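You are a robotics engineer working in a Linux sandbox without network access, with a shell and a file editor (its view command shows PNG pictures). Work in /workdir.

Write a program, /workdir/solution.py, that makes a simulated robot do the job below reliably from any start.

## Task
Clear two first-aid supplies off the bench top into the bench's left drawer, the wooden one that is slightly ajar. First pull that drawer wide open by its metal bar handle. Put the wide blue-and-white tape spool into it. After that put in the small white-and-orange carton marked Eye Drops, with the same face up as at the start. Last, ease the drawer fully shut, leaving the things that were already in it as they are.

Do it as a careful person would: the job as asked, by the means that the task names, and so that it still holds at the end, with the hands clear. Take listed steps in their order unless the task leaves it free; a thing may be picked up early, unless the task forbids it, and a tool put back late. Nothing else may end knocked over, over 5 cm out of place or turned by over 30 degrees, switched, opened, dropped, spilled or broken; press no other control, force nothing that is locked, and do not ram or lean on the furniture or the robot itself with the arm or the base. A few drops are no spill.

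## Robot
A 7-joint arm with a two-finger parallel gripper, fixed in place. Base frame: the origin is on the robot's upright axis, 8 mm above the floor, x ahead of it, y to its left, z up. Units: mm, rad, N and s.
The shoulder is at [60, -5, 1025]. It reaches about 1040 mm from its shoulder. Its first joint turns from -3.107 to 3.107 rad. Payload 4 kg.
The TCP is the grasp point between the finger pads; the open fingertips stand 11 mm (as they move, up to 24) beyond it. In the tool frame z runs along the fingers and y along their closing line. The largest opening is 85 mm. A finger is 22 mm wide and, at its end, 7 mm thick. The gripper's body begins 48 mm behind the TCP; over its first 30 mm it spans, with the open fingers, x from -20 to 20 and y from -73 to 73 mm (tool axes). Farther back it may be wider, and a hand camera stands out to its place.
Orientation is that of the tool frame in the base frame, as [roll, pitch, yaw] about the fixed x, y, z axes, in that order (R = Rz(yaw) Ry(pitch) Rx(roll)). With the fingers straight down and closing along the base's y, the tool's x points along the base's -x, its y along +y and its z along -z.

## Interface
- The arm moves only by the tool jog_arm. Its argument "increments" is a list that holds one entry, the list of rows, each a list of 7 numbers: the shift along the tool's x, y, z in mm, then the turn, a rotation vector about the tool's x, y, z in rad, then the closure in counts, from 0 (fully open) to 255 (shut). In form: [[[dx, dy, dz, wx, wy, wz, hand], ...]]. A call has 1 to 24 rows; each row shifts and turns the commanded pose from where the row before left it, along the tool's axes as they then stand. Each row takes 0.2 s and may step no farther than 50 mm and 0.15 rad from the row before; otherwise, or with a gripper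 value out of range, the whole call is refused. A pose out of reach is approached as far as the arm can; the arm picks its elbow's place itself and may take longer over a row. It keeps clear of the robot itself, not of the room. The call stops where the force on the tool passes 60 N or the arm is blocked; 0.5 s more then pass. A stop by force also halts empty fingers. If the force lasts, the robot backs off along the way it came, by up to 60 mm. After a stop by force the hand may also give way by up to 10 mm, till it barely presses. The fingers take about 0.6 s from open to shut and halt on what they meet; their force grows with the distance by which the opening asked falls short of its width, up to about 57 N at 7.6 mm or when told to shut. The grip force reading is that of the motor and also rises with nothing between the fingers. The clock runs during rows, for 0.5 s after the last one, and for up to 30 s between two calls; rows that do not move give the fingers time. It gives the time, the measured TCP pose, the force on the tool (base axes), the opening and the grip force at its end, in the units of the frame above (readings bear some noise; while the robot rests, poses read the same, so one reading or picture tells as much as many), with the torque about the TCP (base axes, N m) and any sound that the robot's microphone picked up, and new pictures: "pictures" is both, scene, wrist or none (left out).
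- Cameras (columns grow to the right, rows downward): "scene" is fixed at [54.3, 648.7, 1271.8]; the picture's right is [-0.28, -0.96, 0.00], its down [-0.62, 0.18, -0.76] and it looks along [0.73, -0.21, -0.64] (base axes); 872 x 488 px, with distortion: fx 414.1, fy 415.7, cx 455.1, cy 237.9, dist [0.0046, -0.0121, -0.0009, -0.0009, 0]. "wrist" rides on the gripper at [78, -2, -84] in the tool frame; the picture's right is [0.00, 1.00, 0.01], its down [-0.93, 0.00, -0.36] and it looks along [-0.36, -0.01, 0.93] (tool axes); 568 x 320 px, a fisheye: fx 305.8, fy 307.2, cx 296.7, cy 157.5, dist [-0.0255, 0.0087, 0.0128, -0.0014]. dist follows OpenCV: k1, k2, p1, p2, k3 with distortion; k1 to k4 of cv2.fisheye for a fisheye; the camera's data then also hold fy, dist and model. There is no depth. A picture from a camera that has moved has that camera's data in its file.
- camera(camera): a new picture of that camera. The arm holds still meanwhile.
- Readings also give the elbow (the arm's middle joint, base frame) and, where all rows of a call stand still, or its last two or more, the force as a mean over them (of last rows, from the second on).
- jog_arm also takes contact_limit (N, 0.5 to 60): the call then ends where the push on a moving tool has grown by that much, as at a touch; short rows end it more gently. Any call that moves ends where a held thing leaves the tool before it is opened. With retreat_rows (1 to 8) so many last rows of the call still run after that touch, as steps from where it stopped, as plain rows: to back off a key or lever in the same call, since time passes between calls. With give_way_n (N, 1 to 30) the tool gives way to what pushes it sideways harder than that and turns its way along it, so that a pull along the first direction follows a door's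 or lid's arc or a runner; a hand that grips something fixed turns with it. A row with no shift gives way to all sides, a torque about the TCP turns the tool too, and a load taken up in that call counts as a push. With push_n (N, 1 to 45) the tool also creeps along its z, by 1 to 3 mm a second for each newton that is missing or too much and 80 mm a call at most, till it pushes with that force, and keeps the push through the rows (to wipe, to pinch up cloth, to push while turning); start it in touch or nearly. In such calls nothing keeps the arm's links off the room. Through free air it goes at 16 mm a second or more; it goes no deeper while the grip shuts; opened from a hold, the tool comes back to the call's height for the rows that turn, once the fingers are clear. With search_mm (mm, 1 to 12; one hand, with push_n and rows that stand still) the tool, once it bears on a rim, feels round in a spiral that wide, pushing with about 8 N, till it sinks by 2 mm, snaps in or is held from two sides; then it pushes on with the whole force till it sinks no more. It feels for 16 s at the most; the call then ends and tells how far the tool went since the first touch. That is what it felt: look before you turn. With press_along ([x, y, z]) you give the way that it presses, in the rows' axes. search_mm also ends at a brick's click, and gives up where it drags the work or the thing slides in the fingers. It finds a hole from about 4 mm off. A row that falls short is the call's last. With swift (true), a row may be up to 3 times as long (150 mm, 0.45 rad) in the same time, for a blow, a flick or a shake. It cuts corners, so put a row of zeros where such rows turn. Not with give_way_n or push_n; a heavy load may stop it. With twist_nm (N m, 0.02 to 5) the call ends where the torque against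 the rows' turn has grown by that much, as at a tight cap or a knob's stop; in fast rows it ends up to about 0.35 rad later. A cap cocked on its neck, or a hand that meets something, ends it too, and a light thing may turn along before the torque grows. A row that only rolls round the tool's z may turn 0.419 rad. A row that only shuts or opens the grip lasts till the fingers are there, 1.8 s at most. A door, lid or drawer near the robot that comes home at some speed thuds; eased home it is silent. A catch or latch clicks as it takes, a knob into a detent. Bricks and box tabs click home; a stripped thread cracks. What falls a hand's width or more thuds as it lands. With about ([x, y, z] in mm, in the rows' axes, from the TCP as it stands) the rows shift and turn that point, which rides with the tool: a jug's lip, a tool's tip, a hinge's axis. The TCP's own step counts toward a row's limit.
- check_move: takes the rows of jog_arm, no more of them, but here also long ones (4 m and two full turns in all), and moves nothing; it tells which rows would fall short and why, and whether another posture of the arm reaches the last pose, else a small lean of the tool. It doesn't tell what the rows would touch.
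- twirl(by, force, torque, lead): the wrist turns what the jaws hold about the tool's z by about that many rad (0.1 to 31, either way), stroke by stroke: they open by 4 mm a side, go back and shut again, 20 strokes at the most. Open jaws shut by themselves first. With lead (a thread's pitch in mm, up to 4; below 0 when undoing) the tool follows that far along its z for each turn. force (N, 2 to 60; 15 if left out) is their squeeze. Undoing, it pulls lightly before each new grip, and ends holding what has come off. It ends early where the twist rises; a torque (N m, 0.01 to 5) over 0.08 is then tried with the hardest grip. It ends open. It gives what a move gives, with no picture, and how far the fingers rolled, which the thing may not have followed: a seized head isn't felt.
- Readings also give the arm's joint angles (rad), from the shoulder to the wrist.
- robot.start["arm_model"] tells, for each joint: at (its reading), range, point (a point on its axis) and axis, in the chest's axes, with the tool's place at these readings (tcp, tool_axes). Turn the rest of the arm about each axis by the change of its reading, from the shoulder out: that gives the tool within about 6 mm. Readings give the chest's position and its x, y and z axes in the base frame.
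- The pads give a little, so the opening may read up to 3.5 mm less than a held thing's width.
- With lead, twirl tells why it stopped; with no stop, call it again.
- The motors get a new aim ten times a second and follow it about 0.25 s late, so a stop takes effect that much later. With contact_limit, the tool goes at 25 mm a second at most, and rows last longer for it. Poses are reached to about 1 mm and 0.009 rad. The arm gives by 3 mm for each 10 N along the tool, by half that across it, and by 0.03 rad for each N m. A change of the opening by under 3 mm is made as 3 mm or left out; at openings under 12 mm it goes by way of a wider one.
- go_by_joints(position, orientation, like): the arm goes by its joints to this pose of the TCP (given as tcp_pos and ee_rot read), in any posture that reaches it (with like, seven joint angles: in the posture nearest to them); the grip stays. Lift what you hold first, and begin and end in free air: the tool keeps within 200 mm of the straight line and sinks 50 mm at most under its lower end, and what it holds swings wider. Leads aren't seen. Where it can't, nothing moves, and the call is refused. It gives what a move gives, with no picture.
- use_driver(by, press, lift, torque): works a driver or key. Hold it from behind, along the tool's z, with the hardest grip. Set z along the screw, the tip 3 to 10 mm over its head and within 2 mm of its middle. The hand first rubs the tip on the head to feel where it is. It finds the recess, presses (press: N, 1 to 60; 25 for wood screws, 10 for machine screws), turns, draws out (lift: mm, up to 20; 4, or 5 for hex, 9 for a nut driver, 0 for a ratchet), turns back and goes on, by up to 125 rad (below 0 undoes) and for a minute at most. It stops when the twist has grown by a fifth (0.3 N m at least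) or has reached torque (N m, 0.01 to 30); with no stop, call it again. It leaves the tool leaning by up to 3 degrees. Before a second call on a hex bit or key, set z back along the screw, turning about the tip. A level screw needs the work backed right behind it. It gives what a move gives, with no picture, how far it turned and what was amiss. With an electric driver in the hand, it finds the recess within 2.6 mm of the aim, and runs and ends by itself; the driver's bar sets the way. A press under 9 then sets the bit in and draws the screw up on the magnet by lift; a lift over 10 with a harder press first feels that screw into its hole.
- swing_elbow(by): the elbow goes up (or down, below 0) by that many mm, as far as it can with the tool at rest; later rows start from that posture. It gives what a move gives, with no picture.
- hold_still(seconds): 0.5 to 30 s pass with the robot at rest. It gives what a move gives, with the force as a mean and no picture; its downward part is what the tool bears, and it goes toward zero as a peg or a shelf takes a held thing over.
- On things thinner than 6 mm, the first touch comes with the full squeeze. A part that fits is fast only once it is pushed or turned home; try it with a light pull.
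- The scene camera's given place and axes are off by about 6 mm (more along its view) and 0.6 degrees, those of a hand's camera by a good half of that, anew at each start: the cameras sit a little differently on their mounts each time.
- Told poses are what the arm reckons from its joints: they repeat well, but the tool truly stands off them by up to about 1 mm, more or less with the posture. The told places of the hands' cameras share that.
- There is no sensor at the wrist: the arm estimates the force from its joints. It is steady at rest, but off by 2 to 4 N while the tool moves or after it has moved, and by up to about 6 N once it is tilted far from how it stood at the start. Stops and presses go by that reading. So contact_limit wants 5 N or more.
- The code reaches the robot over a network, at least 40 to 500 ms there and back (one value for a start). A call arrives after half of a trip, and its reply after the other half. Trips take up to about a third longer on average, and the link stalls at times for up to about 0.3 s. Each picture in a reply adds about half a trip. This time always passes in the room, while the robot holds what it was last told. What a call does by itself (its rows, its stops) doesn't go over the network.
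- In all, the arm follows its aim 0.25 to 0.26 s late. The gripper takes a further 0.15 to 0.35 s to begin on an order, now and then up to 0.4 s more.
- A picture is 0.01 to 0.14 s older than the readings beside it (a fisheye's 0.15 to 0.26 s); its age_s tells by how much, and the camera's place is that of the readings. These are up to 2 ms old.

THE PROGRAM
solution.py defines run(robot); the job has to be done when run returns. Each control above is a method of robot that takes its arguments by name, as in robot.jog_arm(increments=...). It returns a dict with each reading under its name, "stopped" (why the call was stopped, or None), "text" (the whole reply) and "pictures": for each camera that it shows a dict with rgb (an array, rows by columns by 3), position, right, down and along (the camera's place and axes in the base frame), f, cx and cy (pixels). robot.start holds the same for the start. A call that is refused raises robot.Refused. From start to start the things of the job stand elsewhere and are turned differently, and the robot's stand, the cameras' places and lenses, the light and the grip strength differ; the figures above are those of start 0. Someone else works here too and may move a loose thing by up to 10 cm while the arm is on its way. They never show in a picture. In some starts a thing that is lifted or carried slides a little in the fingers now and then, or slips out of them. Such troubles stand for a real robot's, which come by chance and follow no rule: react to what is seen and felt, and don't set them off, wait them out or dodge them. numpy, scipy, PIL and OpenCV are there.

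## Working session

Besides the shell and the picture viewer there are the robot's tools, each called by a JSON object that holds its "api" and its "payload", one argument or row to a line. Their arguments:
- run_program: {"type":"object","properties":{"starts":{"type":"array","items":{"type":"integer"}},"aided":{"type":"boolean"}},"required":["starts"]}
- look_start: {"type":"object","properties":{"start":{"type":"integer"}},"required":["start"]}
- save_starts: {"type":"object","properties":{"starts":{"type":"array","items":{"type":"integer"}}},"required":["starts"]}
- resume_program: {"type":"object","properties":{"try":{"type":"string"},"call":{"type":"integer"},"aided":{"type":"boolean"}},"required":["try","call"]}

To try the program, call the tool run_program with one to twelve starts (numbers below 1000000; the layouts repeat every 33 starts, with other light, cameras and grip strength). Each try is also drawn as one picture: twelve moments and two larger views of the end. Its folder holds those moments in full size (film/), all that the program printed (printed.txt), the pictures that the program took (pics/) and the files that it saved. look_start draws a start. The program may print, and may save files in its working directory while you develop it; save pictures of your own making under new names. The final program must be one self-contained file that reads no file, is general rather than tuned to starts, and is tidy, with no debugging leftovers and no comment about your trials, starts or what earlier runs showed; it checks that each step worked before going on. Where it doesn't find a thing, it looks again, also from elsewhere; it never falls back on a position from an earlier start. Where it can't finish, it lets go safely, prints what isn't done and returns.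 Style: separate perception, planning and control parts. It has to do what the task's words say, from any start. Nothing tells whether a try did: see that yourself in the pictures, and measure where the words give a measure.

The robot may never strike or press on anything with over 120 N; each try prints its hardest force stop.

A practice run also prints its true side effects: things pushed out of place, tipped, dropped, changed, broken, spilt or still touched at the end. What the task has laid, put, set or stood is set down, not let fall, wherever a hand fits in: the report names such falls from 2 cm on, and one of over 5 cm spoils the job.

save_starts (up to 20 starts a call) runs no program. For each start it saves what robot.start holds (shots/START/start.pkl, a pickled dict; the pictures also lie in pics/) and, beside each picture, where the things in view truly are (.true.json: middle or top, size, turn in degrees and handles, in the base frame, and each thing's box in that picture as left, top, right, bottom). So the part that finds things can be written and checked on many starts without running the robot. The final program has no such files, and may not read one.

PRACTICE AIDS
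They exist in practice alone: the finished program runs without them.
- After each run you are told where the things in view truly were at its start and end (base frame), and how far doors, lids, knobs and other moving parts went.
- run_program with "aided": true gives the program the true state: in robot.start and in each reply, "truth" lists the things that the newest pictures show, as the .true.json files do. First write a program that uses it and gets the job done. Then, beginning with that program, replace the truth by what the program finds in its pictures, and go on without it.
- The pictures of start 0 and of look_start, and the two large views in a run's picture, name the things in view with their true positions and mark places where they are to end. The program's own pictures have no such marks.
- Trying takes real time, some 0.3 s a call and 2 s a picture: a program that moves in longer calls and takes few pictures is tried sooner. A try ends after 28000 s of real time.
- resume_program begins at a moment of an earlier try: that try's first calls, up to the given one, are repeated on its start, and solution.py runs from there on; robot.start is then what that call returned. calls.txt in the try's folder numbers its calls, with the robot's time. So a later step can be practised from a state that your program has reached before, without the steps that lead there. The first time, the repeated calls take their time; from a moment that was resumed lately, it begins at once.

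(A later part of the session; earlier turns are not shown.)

View /workdir/pics/a.png

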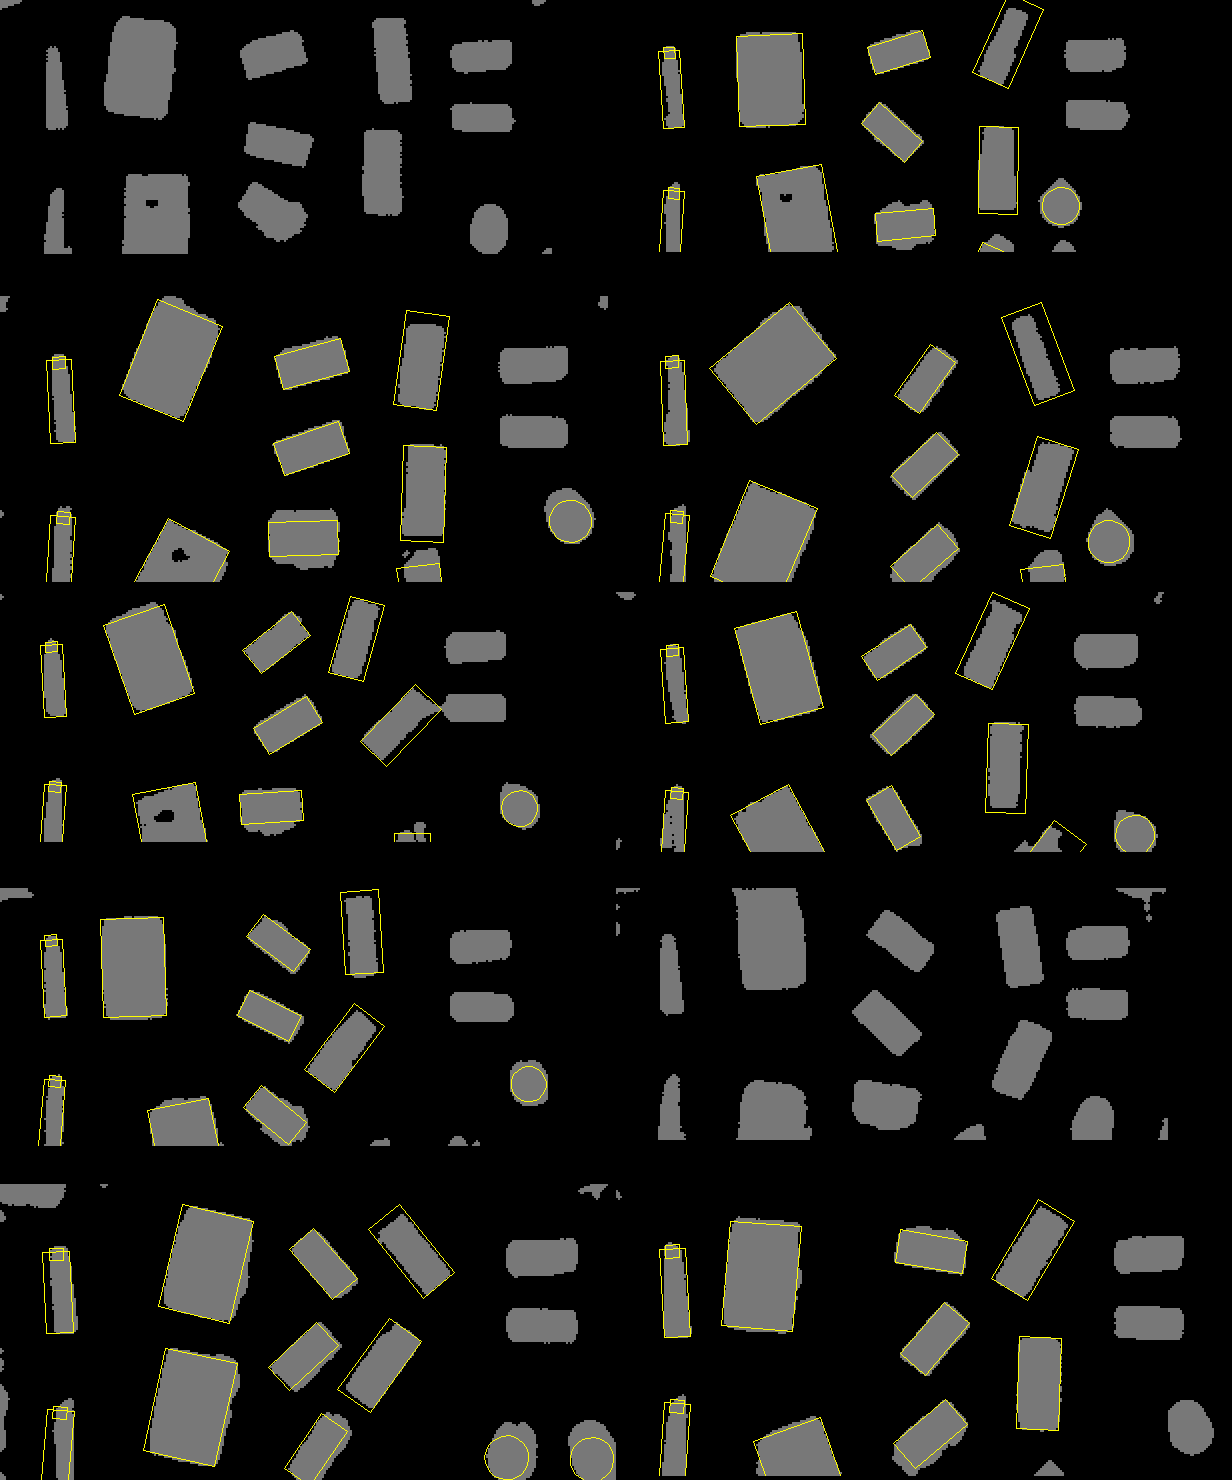

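```bash
cd /workdir/dev && ls -la && wc -l *.py && cat p0_head.py p1a_calib.py
```

```text
total 152
drwxr-xr-x 2 agent agent  4096 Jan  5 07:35 .
drwxr-xr-x 7 agent agent  4096 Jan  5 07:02 ..
-rw-r--r-- 1 agent agent  1869 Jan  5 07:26 collect.py
-rw-r--r-- 1 agent agent 33177 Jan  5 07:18 collect_v1.py
-rw-r--r-- 1 agent agent  1249 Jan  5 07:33 data.py
-rw-r--r-- 1 agent agent  3563 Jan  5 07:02 explore1.py
-rw-r--r-- 1 agent agent  2180 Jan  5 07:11 hooks.py
-rw-r--r-- 1 agent agent  2272 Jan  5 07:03 lib.py
-rw-r--r-- 1 agent agent  6974 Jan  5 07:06 p0_head.py
-rw-r--r-- 1 agent agent  4918 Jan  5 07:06 p1_bench.py
-rw-r--r-- 1 agent agent  1805 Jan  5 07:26 p1a_calib.py
-rw-r--r-- 1 agent agent  2197 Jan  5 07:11 p1b_bar.py
-rw-r--r-- 1 agent agent 12237 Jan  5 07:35 p2_items.py
-rw-r--r-- 1 agent agent  3692 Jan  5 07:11 p3_plan.py
-rw-r--r-- 1 agent agent  4630 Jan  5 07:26 p4_arm.py
-rw-r--r-- 1 agent agent  5466 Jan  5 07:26 p5_drawer.py
-rw-r--r-- 1 agent agent   317 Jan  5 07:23 reclose.py
-rw-r--r-- 1 agent agent   353 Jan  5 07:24 reclose2.py
-rw-r--r-- 1 agent agent   541 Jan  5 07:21 reopen.py
-rw-r--r-- 1 agent agent   305 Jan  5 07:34 t_c.py
-rw-r--r-- 1 agent agent   940 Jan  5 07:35 t_dr.py
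-rw-r--r-- 1 agent agent   481 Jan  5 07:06 t_edge.py
-rw-r--r-- 1 agent agent   371 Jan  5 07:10 t_fing.py
-rw-r--r-- 1 agent agent   838 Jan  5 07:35 t_i.py
   36 collect.py
  730 collect_v1.py
   22 data.py
   65 explore1.py
   39 hooks.py
   46 lib.py
  187 p0_head.py
  101 p1_bench.py
   38 p1a_calib.py
   38 p1b_bar.py
  259 p2_items.py
   81 p3_plan.py
  106 p4_arm.py
  116 p5_drawer.py
    8 reclose.py
    8 reclose2.py
   11 reopen.py
    7 t_c.py
   16 t_dr.py
    9 t_edge.py
    7 t_fing.py
   12 t_i.py
 1942 total
"""Puts the tape spool and the eye drop carton into the bench's left drawer.

The file has four parts: geometry, perception (pictures to positions), planning
(positions to poses) and control (poses to calls, and the job itself).
Lengths are in mm, angles in rad, forces in N.
"""
from dataclasses import dataclass, replace

import cv2
import numpy as np
from scipy import ndimage, optimize
from scipy.spatial.transform import Rotation

UP = np.array([0.0, 0.0, 1.0])
DEG = np.pi / 180

SHOULDER = np.array([60.0, 0.0, 1025.0])
WRIST_TO_TCP = 309.5
WRIST_REACH = (275.0, 718.0)
FULL_OPENING = 85.0
PAD_HALF_WIDTH = 11.0
PAD_THICKNESS = 7.5
PAD_LENGTH = 38.0


class Failure(Exception):
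    """A step of the job could not be done."""


# ---------------------------------------------------------------------------
# Geometry
# ---------------------------------------------------------------------------

def unit(vector):
    vector = np.asarray(vector, float)
    return vector / np.linalg.norm(vector, axis=-1, keepdims=True)


def level(angle):
    """The horizontal unit vector with this bearing."""
    return np.array([np.cos(angle), np.sin(angle), 0.0])


def bearing(vector):
    return float(np.arctan2(vector[1], vector[0]))


def wrap(angle, period=2 * np.pi):
    return (angle + period / 2) % period - period / 2


def at_height(point, z):
    return np.array([point[0], point[1], z], float)


def tool_axes(heading, lean):
    """Fingers down, leaning forward along `heading`, which is also the camera's side."""
    z = level(heading) * np.sin(lean) - UP * np.cos(lean)
    x = level(heading) * np.cos(lean) + UP * np.sin(lean)
    return np.column_stack([x, np.cross(z, x), z])


def fingertip(opening):
    """How far the fingertips stand beyond the TCP; they swing on 57 mm links."""
    return float(np.sqrt(57.0 ** 2 - (opening / 2 - 5.0) ** 2) - 32.0)


def finger_boxes(opening):
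    """Pads and finger links as ((x0, x1), (y0, y1), (z0, z1)) in the tool frame."""
    tip, half = fingertip(opening), opening / 2
    root = tip - PAD_LENGTH
    boxes = []
    for side in (-1, 1):
        boxes.append(((-PAD_HALF_WIDTH, PAD_HALF_WIDTH),
                      (side * half, side * (half + PAD_THICKNESS)), (root, tip)))
        boxes.append(((-20, 20), (side * half, side * (half + 32)), (root - 30, root)))
    return boxes


def box_corners(box):
    return np.array([[x, y, z] for x in box[0] for y in box[1] for z in box[2]], float)


def sample(image, pixels):
    """Bilinear values of an image at (column, row) positions."""
    where = [pixels[..., 1], pixels[..., 0]]
    if image.ndim == 2:
        return ndimage.map_coordinates(image, where, order=1, mode="nearest")
    return np.stack([sample(image[..., c], pixels) for c in range(image.shape[2])], -1)


def blur(image, sigma):
    return cv2.GaussianBlur(image.astype(np.float32), (0, 0), sigma)


def disc(radius):
    return cv2.getStructuringElement(cv2.MORPH_ELLIPSE, (2 * radius + 1,) * 2)


class View:
    """A picture with its camera model; `hidden` marks where the fingers cover it."""

    def __init__(self, picture):
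        self.rgb = np.asarray(picture["rgb"], np.float32)
        self.position = np.array(picture["position"], float)
        self.axes = np.array([picture[k] for k in ("right", "down", "along")], float)
        self.focal = np.array([picture["f"], picture.get("fy", picture["f"])], float)
        self.centre = np.array([picture["cx"], picture["cy"]], float)
        self.fisheye = picture.get("model") == "fisheye"
        self.dist = np.array(picture.get("dist", np.zeros(5)), float)
        self.hidden = np.zeros(self.rgb.shape[:2], np.uint8)
        self.log = np.log(blur(self.rgb, 0.6) + 6.0)

    def project(self, points):
        """Pixels of base-frame points; those that the lens can't show land far outside."""
        x, y, z = np.moveaxis((np.asarray(points, float) - self.position) @ self.axes.T, -1, 0)
        k, radius = self.dist, np.hypot(x, y) + 1e-9
        angle = np.arctan2(radius, z)
        if self.fisheye:
            gain = angle * np.polyval([k[3], k[2], k[1], k[0], 1], angle ** 2) / radius
            flat, shown = np.stack([x * gain, y * gain], -1), angle < 1.4
        else:
            gain = np.tan(np.minimum(angle, 1.0)) / radius
            a, b = x * gain, y * gain
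            r2 = a * a + b * b
            gain = np.polyval([k[4], k[1], k[0], 1], r2)
            flat = np.stack([a * gain + 2 * k[2] * a * b + k[3] * (r2 + 2 * a * a),
                             b * gain + 2 * k[3] * a * b + k[2] * (r2 + 2 * b * b)], -1)
            shown = angle < 1.0
        return np.where(np.asarray(shown)[..., None], flat * self.focal + self.centre, -1e4)

    def rays(self, pixels):
        """Unit directions in the base frame of a list of pixels."""
        flat = ((np.asarray(pixels, float) - self.centre) / self.focal).reshape(-1, 1, 2)
        undistort = cv2.fisheye.undistortPoints if self.fisheye else cv2.undistortPoints
        flat = undistort(flat, np.eye(3), self.dist).reshape(-1, 2)
        return unit(np.column_stack([flat, np.ones(len(flat))]) @ self.axes)

    def hide(self, corners, margin=7):
        """Marks the picture of a convex body as hidden."""
        pixels = self.project(corners)
        pixels = pixels[pixels[:, 0] > -5e3]
        if len(pixels) >= 3:
            outline = cv2.convexHull(np.round(pixels).astype(np.int32))
            cv2.fillConvexPoly(self.hidden, outline, 1)
            cv2.polylines(self.hidden, [outline], True, 1, 2 * margin + 1)

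    def shows(self, pixels):
        rows, columns = self.hidden.shape
        u, v = np.round(pixels[..., 0]).astype(int), np.round(pixels[..., 1]).astype(int)
        inside = (u >= 2) & (u < columns - 2) & (v >= 2) & (v < rows - 2)
        return inside & (self.hidden[np.clip(v, 0, rows - 1), np.clip(u, 0, columns - 1)] == 0)

    def rectify(self, points):
        """The log colours at a grid of points, and which of them are in sight."""
        pixels = self.project(points).astype(np.float32)
        colours = cv2.remap(self.log, pixels[..., 0], pixels[..., 1], cv2.INTER_LINEAR,
                            borderMode=cv2.BORDER_REPLICATE)
        return colours, self.shows(pixels)


@dataclass
class Bench:
    """The bench's frame: depth counts inward from the stone top's front edge, side to the left."""
    yaw: float
    offset: float
    top: float

    @property
    def inward(self):
        return level(self.yaw)

    @property
    def left(self):
        return level(self.yaw + np.pi / 2)

    def point(self, depth, side, height=0.0):
        depth, side, height = (np.asarray(v, float)[..., None] for v in (depth, side, height))
        return (self.offset + depth) * self.inward + side * self.left + (self.top + height) * UP

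    def depth(self, points):
        return np.asarray(points) @ self.inward - self.offset

    def side(self, points):
        return np.asarray(points) @ self.left


# ---------------------------------------------------------------------------
# Perception: the hand camera's seat
# ---------------------------------------------------------------------------

def grid_around(centre, reach, step):
    """All points of a cubic grid, one per row."""
    ticks = np.arange(-reach, reach + step / 2, step)
    return np.stack(np.meshgrid(*[ticks] * len(centre)), -1).reshape(-1, len(centre)) + centre


def camera_shift(view, tcp, axes, opening):
    """How far the hand camera sits from its told place (tool axes), by the pads' outlines."""
    tip, half, x = fingertip(opening), opening / 2, PAD_HALF_WIDTH
    along = np.linspace(0.15, 0.85, 8)[:, None]
    points, outward = [], []
    for side in (-1, 1):
        corners = np.array([[x, half + PAD_THICKNESS, tip], [x, half, tip], [-x, half, tip],
                            [-x, half, tip - 25]]) * [1, side, 1] @ axes.T + tcp
        outline = view.project(corners)
        for k in range(3):
            normal = unit((outline[k + 1] - outline[k])[::-1] * [1, -1])
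            points.append(corners[k] + along * (corners[k + 1] - corners[k]))
            outward += [normal * np.sign(normal @ (outline[k] - outline.mean(0)))] * len(along)
    points, outward = np.concatenate(points), np.array(outward)
    light = blur(view.rgb.mean(-1), 0.8)

    def contrast(shifts):
        pixels = view.project(points - (shifts @ axes.T)[:, None])
        step = sample(light, pixels + outward) - sample(light, pixels - outward)
        return step.mean(1) / np.median(light)

    shift = np.zeros(3)
    for reach, step in ((10.0, 1.0), (1.5, 0.25)):
        shifts = grid_around(shift, reach, step)
        shift = shifts[np.argmax(contrast(shifts))]
    return shift if contrast(shift[None])[0] > 0.12 else np.zeros(3)
```

```bash
cd /workdir/dev && cat p1_bench.py p1b_bar.py
```

```text
# ---------------------------------------------------------------------------
# Perception: the bench and its handle
# ---------------------------------------------------------------------------

def rim_edges(view):
    """Points where dark wood meets something pale.

    Returns for each its horizontal run per unit of drop below the camera, and the
    bearing from the wood to the pale side if the edge is a level one.
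    """
    light = blur(view.log[..., 1:].mean(-1), 0.9)
    gradient = np.stack(np.gradient(light)[::-1], -1)
    strength = np.linalg.norm(gradient, axis=-1)
    rows, columns = np.nonzero(strength > 0.04)
    pixels = np.column_stack([columns, rows]).astype(float)
    across = unit(gradient[rows, columns])
    before, here, after = (sample(strength, pixels + k * across) for k in (-1, 0, 1))
    shift = 0.5 * (before - after) / np.minimum(before - 2 * here + after, -1e-9)
    pixels += across * np.clip(shift, -1, 1)[:, None]
    redness = blur(view.log[..., 0] - view.log[..., 1], 1.2)
    dark, pale = pixels - 3.5 * across, pixels + 3.5 * across
    keep = ((here >= before) & (here > after) & view.shows(dark) & view.shows(pale)
            & (sample(redness, dark) - sample(redness, pale) > 0.04)
            & (sample(light, pale) - sample(light, dark) > 0.2))
    if not keep.any():
        return np.zeros((0, 2)), np.zeros(0)
    pixels, across = pixels[keep], across[keep]
    rays = view.rays(pixels)
    normal = np.cross(rays, view.rays(pixels + across[:, ::-1] * [1, -1]))
    normal *= np.sign(np.sum(normal * view.rays(pixels + across), 1))[:, None]
    down = rays[:, 2] < -0.12
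    return rays[down, :2] / -rays[down, 2:], np.arctan2(normal[down, 1], normal[down, 0])


def guess_benches(views):
    """Likely front edges of the bench, best first, by voting over bearing, distance and height."""
    edges = [rim_edges(view) for view in views]
    tops = np.arange(570.0, 900.0, 8.0)
    bins = np.arange(200.0, 1000.0, 6.0)
    found = []
    for yaw in np.arange(-135, 135.1, 0.75) * DEG:
        inward, votes = level(yaw)[:2], np.zeros((len(tops), len(bins)))
        for view, (runs, facing) in zip(views, edges):
            slopes = np.sort(runs[np.abs(wrap(facing - yaw)) < 14 * DEG] @ inward)
            drop = np.maximum(view.position[2] - tops, 1.0)[:, None]
            ahead = bins - view.position[:2] @ inward
            slack = 0.008 * (drop ** 2 + ahead ** 2) / drop + 3.0
            votes += np.sqrt(np.searchsorted(slopes, (ahead + slack) / drop)
                             - np.searchsorted(slopes, (ahead - slack) / drop))
        rows, columns = np.nonzero(votes >= 0.98 * votes.max())
        middle = len(rows) // 2
        found.append((votes.max(), Bench(yaw, bins[columns[middle]], tops[rows[middle]])))
    benches = []
    for votes, bench in sorted(found, key=lambda entry: -entry[0]):
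        if votes > 10 and all(abs(wrap(bench.yaw - other.yaw)) > 25 * DEG for other in benches):
            benches.append(bench)
    return benches[:3]


def edge_points(view, edges, bench, slack):
    """The runs and places of those edge points that lie on the bench's front edge."""
    runs, facing = edges
    drop = view.position[2] - bench.top
    points = view.position + np.column_stack([runs, -np.ones(len(runs))]) * drop
    slant = np.hypot(drop, bench.depth(view.position)) / drop
    keep = (np.abs(wrap(facing - bench.yaw)) < 20 * DEG) & (np.abs(bench.depth(points)) < slack * slant)
    return runs[keep], points[keep]


def left_end(views, bench, slack):
    """The side coordinate up to which the front edge can be followed to the left."""
    sides = np.concatenate([bench.side(edge_points(view, rim_edges(view), bench, slack)[1])
                            for view in views])
    counts, limits = np.histogram(sides, np.arange(-1600, 1600, 20.0))
    solid = ndimage.binary_opening(counts >= 2, np.ones(4))
    if not solid.any():
        raise Failure("the bench's front edge is not in sight")
    return float(limits[np.nonzero(solid)[0][-1] + 1])


def fit_bench(views):
    """The bench's frame from hand camera views that see its edge at different angles, or None."""
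    guesses = guess_benches(views)
    if not guesses:
        return None
    bench, edges = guesses[0], [rim_edges(view) for view in views]
    for slack in (10.0, 5.0, 3.0):
        runs = [edge_points(view, edge, bench, slack)[0] for view, edge in zip(views, edges)]
        if sum(len(run) > 60 for run in runs) < 2:
            return None

        def misses(x):
            return np.concatenate([
                (view.position[:2] + run * (view.position[2] - x[2])) @ level(x[0])[:2] - x[1]
                for view, run in zip(views, runs)])

        bench = Bench(*optimize.least_squares(misses, [bench.yaw, bench.offset, bench.top],
                                              loss="cauchy", x_scale=[0.003, 1, 1]).x)
    return bench


def find_bar(view, bench, near):
    """The ray to the middle of a metal bar that shows against wood close to `near`, or None."""
    sight = unit(near - view.position)
    across = unit(np.cross(sight, bench.left))
    offsets, sides = np.mgrid[-90:91, -240:241].astype(float)
    plane = near + sides[..., None] * bench.left + offsets[..., None] * across
    colours, shown = view.rectify(plane)
    colours = cv2.blur(colours, (7, 1))
    blue, greyness = colours[..., 2], colours[..., 2] - colours[..., 0]
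    upright = np.ones((23, 1), np.uint8)
    metal = (cv2.morphologyEx(greyness, cv2.MORPH_TOPHAT, upright)
             + 0.3 * np.minimum(cv2.morphologyEx(blue, cv2.MORPH_TOPHAT, upright), 0.8))
    mask = cv2.morphologyEx(((metal > 0.25) & shown).astype(np.uint8), cv2.MORPH_OPEN,
                            np.ones((4, 15), np.uint8))
    count, labels, boxes, _ = cv2.connectedComponentsWithStats(mask)
    best, best_score = None, 0.0
    for label in range(1, count):
        first, row, length, height, area = boxes[label]
        ends = [max(first - 6, 0), min(first + length + 6, mask.shape[1] - 1)]
        score = metal[labels == label].sum()
        if (85 < length < 190 and height < 30 and 5 < area / length < 17
                and shown[row + height // 2, ends].all() and score > best_score):
            rows = np.arange(max(row - 4, 0), min(row + height + 4, len(mask)))
            profile = np.median(metal[rows, first + length // 4:first + 3 * length // 4], 1)
            weights = np.clip(profile / profile.max() - 0.35, 0, 0.3)
            middle = np.array([[first + (length - 1) / 2, rows @ weights / weights.sum()]])
            best, best_score = sample(plane, middle)[0], score
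    return None if best is None else unit(best - view.position)


def meeting_point(origins, rays):
    """The point closest to some rays, and the most that one of them misses it by."""
    across = np.array([np.eye(3) - np.outer(ray, ray) for ray in rays])
    point = np.linalg.solve(across.sum(0), np.einsum("nij,nj->i", across, origins))
    misses = np.einsum("nij,nj->ni", across, point - np.array(origins))
    return point, float(np.linalg.norm(misses, axis=1).max())
```

```bash
cd /workdir/dev && cat p2_items.py p3_plan.py
```

```text
# ---------------------------------------------------------------------------
# Perception: the spool and the carton
# ---------------------------------------------------------------------------

@dataclass
class Item:
    """An upright spool or carton; `foot` is the middle of its underside, `yaw` along its length."""
    name: str
    foot: np.ndarray
    yaw: float
    length: float
    width: float
    height: float

    def outline(self, margin=0.0):
        """The corners of its plan view, from its middle."""
        if self.name == "spool":
            return np.array([level(a) for a in np.arange(0, 360, 15) * DEG]) * (self.width / 2 + margin)
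        half = np.array([level(self.yaw) * (self.length / 2 + margin),
                         level(self.yaw + np.pi / 2) * (self.width / 2 + margin)])
        return np.array([[1, 1], [1, -1], [-1, -1], [-1, 1]]) @ half


def level_patch(centre, reach, step=1.0):
    """A horizontal square grid of points: columns run along x, rows along y."""
    y, x = np.mgrid[-reach:reach + step / 2:step, -reach:reach + step / 2:step]
    return np.stack([x, y, np.zeros_like(x)], -1) + centre


def relative_colours(view, points):
    """Log colours at a grid of points against their median, which cancels light and colour cast."""
    colours, shown = view.rectify(points)
    if shown.sum() < 50:
        return np.zeros_like(colours), shown
    return (colours - np.median(colours[shown], axis=0)) * shown[..., None], shown


def climb(score, start, steps):
    """Pattern search for the parameters that maximise a score."""
    best = np.array(start, float)
    moves = np.vstack([np.zeros(len(best)), np.diag(steps), -np.diag(steps)])
    for scale in (2.0, 1.0, 0.5, 0.2):
        for _ in range(25):
            choice = int(np.argmax([score(best + scale * move) for move in moves]))
            if choice == 0:
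                break
            best += scale * moves[choice]
    return best, score(best)


def ring_mean(image, inner, outer):
    """The mean of an image over a ring round each pixel."""
    radius = np.hypot(*np.mgrid[-outer:outer + 1, -outer:outer + 1])
    ring = ((radius >= inner) & (radius <= outer)).astype(np.float32)
    return cv2.filter2D(image.astype(np.float32), -1, ring / ring.sum())


def spot_items(name, view, points, step):
    """Places on a level grid that look like the item's top, as (score, point), best first."""
    colours, shown = relative_colours(view, points)
    red, green, blue = np.moveaxis(colours, -1, 0)

    def around(image, inner, outer):
        return ring_mean(image, inner / step, int(round(outer / step)))

    if name == "spool":
        navy = (blue - green > 0.35) & (blue - red > 0.45) & (green < -0.25)
        score = around(navy, 11, 16) - 1.5 * around(blue - red > 0.3, 32, 44)
    else:
        orange = (red - green > 0.17) & (red - blue > 0.22) & (red > -0.3)
        coloured = (np.abs(red - green) > 0.12) | (np.abs(red - blue) > 0.18)
        score = np.minimum(4 * around(orange, 0, 16), 1.0) - 2.0 * around(coloured, 40, 56)
        score += 0.2 * around(orange, 0, 26)
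    peaks = (score == ndimage.maximum_filter(score, int(70 / step))) & (score > 0.4) & shown
    return sorted(zip(score[peaks], points[peaks]), key=lambda spot: -spot[0])


def agreeing_height(views, points, heights):
    """The height at which a level grid of points looks most alike from all the views."""
    def agreement(z):
        level_points = points * [1, 1, 0] + z * UP
        details = []
        for view in views:
            colours, shown = view.rectify(level_points)
            detail = blur(colours[..., 1], 1.0) - blur(colours[..., 1], 4.0)
            details.append((np.tanh(detail / 0.08), shown))
        pairs = [(a[seen & too], b[seen & too]) for k, (a, seen) in enumerate(details) for b, too in details[:k]]
        return sum(2 * a @ b for a, b in pairs) / (sum(a @ a + b @ b for a, b in pairs) + 1e-6)

    scores = [agreement(z) for z in heights]
    return float(heights[np.argmax(scores)]), float(max(scores))


def fit_spool(views, near, ground):
    """Fits the blue ring on top of a spool that stands at height `ground`; None if there is none."""
    circle = np.array([level(a) for a in np.arange(0, 360, 10) * DEG])
    blues = []
    for view in views:
        colours, shown = view.rectify(level_patch(at_height(near, ground), 80, 4))
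        if shown.mean() > 0.3:
            blueness = view.log[..., 2] - view.log[..., 0] - np.median((colours[..., 2] - colours[..., 0])[shown])
            blues.append((view, np.clip(blueness, 0, 1.0), np.exp(view.log[..., 2] - np.median(colours[shown][:, 2]))))
    if len(blues) < 2:
        return None

    def ring(x, band):
        total = 0.0
        for view, blueness, light in blues:
            radii = np.array([x[3] - band, x[3] + band, 0.48 * x[3] + band, 0.48 * x[3] - band])
            pixels = view.project(x[:3] + radii[:, None, None] * circle)
            outer, inner = sample(blueness, pixels[:2]), sample(light, pixels[2:])
            total += np.mean(outer[0] - outer[1]) + np.mean(np.clip(inner[0] - inner[1], -0.1, 0.5))
        return total / len(blues)

    starts = [np.array([*xy, ground + 26, 19.0]) for xy in grid_around(near[:2], 24, 4)]
    best = max(starts, key=lambda x: ring(x, 4.0))
    for band in (3.0, 1.0):
        best, score = climb(lambda x: ring(x, band), best, [1, 1, 2, 1])
    if score < 0.45 or not 14 < best[3] < 27 or not 17 < best[2] - ground < 40:
        return None
    return Item("spool", at_height(best, ground), 0.0, 2 * best[3], 2 * best[3], best[2] - ground)


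def fit_carton(views, near, ground):
    """Fits the top face of a carton that lies at height `ground`; None if there is none."""
    top, likeness = agreeing_height(views, level_patch(near, 22, 0.8), ground + np.arange(12.0, 70.0))
    reach, step = 70, 0.5
    faces = []
    for view in views:
        colours, shown = relative_colours(view, level_patch(at_height(near, top), reach, step))
        face = colours[..., 0] + 0.8 * np.maximum(colours[..., 0] - colours[..., 1], 0)
        faces.append(np.clip(cv2.morphologyEx(face, cv2.MORPH_CLOSE, disc(3)), -0.3, 0.4))
    face = np.median(faces, axis=0)
    run = np.linspace(-0.85, 0.85, 14)
    rim = np.array([[[s, t] for t in run] for s in (1, -1)] + [[[t, s] for t in run] for s in (1, -1)])
    outward = np.array([[1, 0], [-1, 0], [0, 1], [0, -1]])[:, None]

    def contrasts(centres, yaw, size, band):
        turn = np.array([level(yaw)[:2], level(yaw + np.pi / 2)[:2]])
        inside, outside = (sample(face, (centres[:, None, None] + (rim * size / 2 + k * outward) @ turn + reach) / step)
                           for k in (-band, band))
        return (inside - outside).mean(-1)

    def rectangle(x, band):
        return contrasts(x[None, :2], x[2], x[3:], band)[0]

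    centres, starts = grid_around(np.zeros(2), 24, 2), []
    for yaw in np.arange(0, 180, 6) * DEG:
        sides = contrasts(centres, yaw, np.array([54, 31]), 4.0)
        scores = sides.mean(1) + sides.min(1)
        starts.append((scores.max(), np.array([*centres[np.argmax(scores)], yaw, 54, 31])))
    best = max(starts, key=lambda start: start[0])[1]
    for band in (2.5, 1.0):
        best, _ = climb(lambda x: rectangle(x, band).mean(), best, [1, 1, 2 * DEG, 1.5, 1.5])
    if likeness < 0.3 or rectangle(best, 1.5).min() < 0.05 or not (42 < best[3] < 68 and 22 < best[4] < 40):
        return None
    return Item("carton", at_height(near[:2] + best[:2], ground), *best[2:], top - ground)


def fit_item(name, views, near, ground):
    return (fit_spool if name == "spool" else fit_carton)(views, near, ground)


# ---------------------------------------------------------------------------
# Perception: free room on the bench top and in the drawer
# ---------------------------------------------------------------------------

def foreign_pixels(view, points):
    """Marks what differs from the surface that most of these points lie on."""
    pixels = view.project(points).reshape(-1, 2)
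    pixels = pixels[view.shows(pixels)]
    if len(pixels) < 200:
        return np.ones_like(view.hidden)
    colours = blur(view.log, 1.0)
    tint = colours[..., :2] - colours[..., 1:]
    tint -= np.median(sample(tint, pixels), axis=0)
    foreign = (np.abs(tint.sum(-1)) > 0.2) | (np.abs(tint[..., 0] - 0.6 * tint[..., 1]) > 0.13)
    light = colours.mean(-1)
    foreign |= cv2.morphologyEx(light, cv2.MORPH_BLACKHAT, disc(3)) > 0.2
    plain = ~foreign & (view.hidden == 0)
    foreign |= light - blur(light * plain, 14) / (blur(plain, 14) + 1e-4) > 0.3
    foreign = cv2.morphologyEx(foreign.astype(np.uint8), cv2.MORPH_OPEN, disc(1))
    return cv2.morphologyEx(foreign, cv2.MORPH_CLOSE, disc(6))


class Surface:
    """A map of what lies on a level surface; rows run along the bench's depth, columns to its left."""

    CELL = 2.0

    def __init__(self, views, bench, z, depths, sides):
        self.bench, self.z = bench, z
        self.corner = np.array([depths[0], sides[0]])
        self.depth, self.side = np.mgrid[depths[0]:depths[1]:self.CELL, sides[0]:sides[1]:self.CELL]
        self.points = bench.point(self.depth, self.side, z - bench.top)
        masks = [foreign_pixels(view, self.points).astype(np.float32) for view in views]
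        self.taken = np.zeros(self.depth.shape, np.uint8)
        for height in (0.0, 12.0, 24.0):
            empty = np.zeros(self.depth.shape, bool)
            for view, mask in zip(views, masks):
                pixels = view.project(self.points + height * UP)
                empty |= view.shows(pixels) & (sample(mask, pixels) < 0.3)
            self.taken |= ~empty
        self.taken = cv2.morphologyEx(self.taken, cv2.MORPH_OPEN, disc(1))

    def cells(self, offsets):
        """Base-frame offsets as (column, row) steps."""
        return np.stack([offsets @ self.bench.left, offsets @ self.bench.inward], -1) / self.CELL

    def cover(self, item, margin):
        """The cells under an item."""
        corners = self.cells(item.foot + item.outline(margin) - self.points[0, 0])
        return cv2.fillConvexPoly(np.zeros_like(self.taken), np.round(corners).astype(np.int32), 1)

    def room(self, without=None, besides=None):
        """Each cell's distance to the nearest thing, below zero inside one."""
        taken = self.taken.copy()
        if without:
            taken &= 1 - self.cover(without, 7.0)
            taken = cv2.morphologyEx(taken, cv2.MORPH_OPEN, disc(1))
        if besides:
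            taken |= self.cover(besides, 12.0)
        taken[[0, -1]], taken[:, [0, -1]] = 1, 1
        distance = ndimage.distance_transform_edt(1 - taken) - ndimage.distance_transform_edt(taken)
        return (self.CELL * distance).astype(np.float32)


@dataclass
class Drawer:
    """The open drawer's inside, in the bench's frame."""
    front: float
    back: float
    right: float
    left: float
    floor: float


def measure_drawer(views, bench, bar):
    """The inside of the open drawer whose handle is at `bar`; its walls are of pale wood."""
    front, back, middle = bench.depth(bar) + 66, -18.0, bench.side(bar)
    sink = bench.top - bar[2]
    depth, side = np.mgrid[front + 30:back - 50:2.0, -420:420.1:2.0]
    wood, seen = np.zeros(side.shape[1]), np.zeros(side.shape[1])
    for view in views:
        colours, shown = view.rectify(bench.point(depth, middle + side, -0.53 * sink))
        warmth = blur(colours[..., 0] - colours[..., 2], 1.0)
        inside = shown & (np.abs(side) < 230)
        if inside.sum() > 200:
            weight = shown * np.exp(-np.abs(bench.side(view.position) - middle - side) / 50)
            wood += (weight * (warmth > np.percentile(warmth[inside], 65) - 0.2)).sum(0)
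            seen += weight.sum(0)
    wood, seen = wood + wood[::-1], seen + seen[::-1]
    beyond = (side[0] > 200) & (wood <= 0.25 * seen)
    half = (side[0][beyond].min() if beyond.any() else 200.0) - 14
    depth, side = np.mgrid[front + 10:back - 30:1.5, -half + 20:half - 20:1.5]
    floor, _ = agreeing_height(views, bench.point(depth, middle + side), np.arange(bar[2] - 0.8 * sink, bar[2] - 0.38 * sink, 1.5))
    return Drawer(front, back, middle - half, middle + half, floor)


# ---------------------------------------------------------------------------
# Planning: reach, viewpoints and the hold on the handle
# ---------------------------------------------------------------------------

STAND = np.array([[-130.0, -155.0, 670.0], [165.0, 215.0, 745.0]])   # the plate under the arm
BAR_AHEAD = 8.0           # the bar lies this far beyond the TCP, to keep the tips off the drawer
BAR_OPENING = 28.0
LOW_SLOPE = 33 * DEG      # flat enough for the hand to pass under the bench top
LONGEST_PULL = 330.0


def wrist_distance(position, axes):
    return np.linalg.norm(position - WRIST_TO_TCP * axes[:, 2] - SHOULDER, axis=-1)


def reachable(position, axes, spare=0.0):
    distance = wrist_distance(position, axes)
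    return (distance > WRIST_REACH[0] + spare) & (distance < WRIST_REACH[1] - spare)


def stand_clearance(position, axes):
    """The distance from the hand's axis to the robot's own stand."""
    points = position - np.linspace(0, WRIST_TO_TCP, 8)[:, None] * axes[:, 2]
    return float(np.linalg.norm(points - np.clip(points, *STAND), axis=1).min())


def roll_from_arm(position, axes):
    """The bearing of the camera's side, counted from the way that the arm points."""
    return wrap(bearing(axes[:, 0]) - bearing(position - SHOULDER))


def viewing_pose(mount, eye, target):
    """A tool pose that puts the camera near `eye` with `target` in the clear part of its picture."""
    place, tilt = mount
    outward = bearing(eye - SHOULDER)
    for back in np.arange(0.0, 500.0, 20.0):
        for turn in np.array([0, 30, -30, 60, -60, 90, -90]) * DEG:
            spot = eye - back * level(outward)
            sight = target - spot
            lean = tilt - 4 * DEG + np.arctan2(sight @ level(outward + turn), -sight[2])
            axes = tool_axes(outward + turn, min(lean, 65 * DEG))
            if reachable(spot - axes @ place, axes, spare=15):
                return spot - axes @ place, axes
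    raise Failure("no viewpoint is within reach")


@dataclass
class BarHold:
    """A way to hold the bar: the camera's side along it, a swing along it, the slope when open."""
    bench: Bench
    sign: int
    swing: float
    open_slope: float

    def pose(self, bar, slope, back=0.0):
        """The tool pose, sloping down by `slope`, that stands `back` short of holding the bar."""
        z = self.bench.inward * np.cos(slope) - UP * np.sin(slope)
        x = self.bench.left * self.sign
        axes = np.column_stack([x, np.cross(z, x), z]) @ Rotation.from_euler("y", self.swing).as_matrix()
        return bar - (BAR_AHEAD + back) * axes[:, 2], axes

    def slope(self, pulled):
        return float(np.interp(pulled, [40.0, 220.0], [LOW_SLOPE, self.open_slope]))


def plan_bar_hold(bench, bar):
    """The hold that leaves the arm most room over the drawer's whole travel."""
    def cost(hold):
        poses = [hold.pose(bar - pulled * bench.inward, hold.slope(pulled), back)
                 for pulled, back in ((-50, 0), (0, 70), (100, 0), (200, 0),
                                      (LONGEST_PULL - 15, 0), (LONGEST_PULL - 15, 35))]
        distances = [wrist_distance(*pose) for pose in poses]
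        return (max(0, 380 - min(distances)) + 2 * max(0, max(distances) - 680)
                + 2 * max(0, 110 - min(stand_clearance(*pose) for pose in poses))
                + 2 * max(0, max(abs(roll_from_arm(*pose)) for pose in poses) / DEG - 90)
                + 0.6 * abs(hold.swing) / DEG + 0.5 * abs(hold.open_slope / DEG - 55))

    return min((BarHold(bench, sign, swing * DEG, slope * DEG) for sign in (1, -1)
                for swing in (-30, -20, -10, 0, 10, 20, 30) for slope in (50, 55, 60)), key=cost)
```

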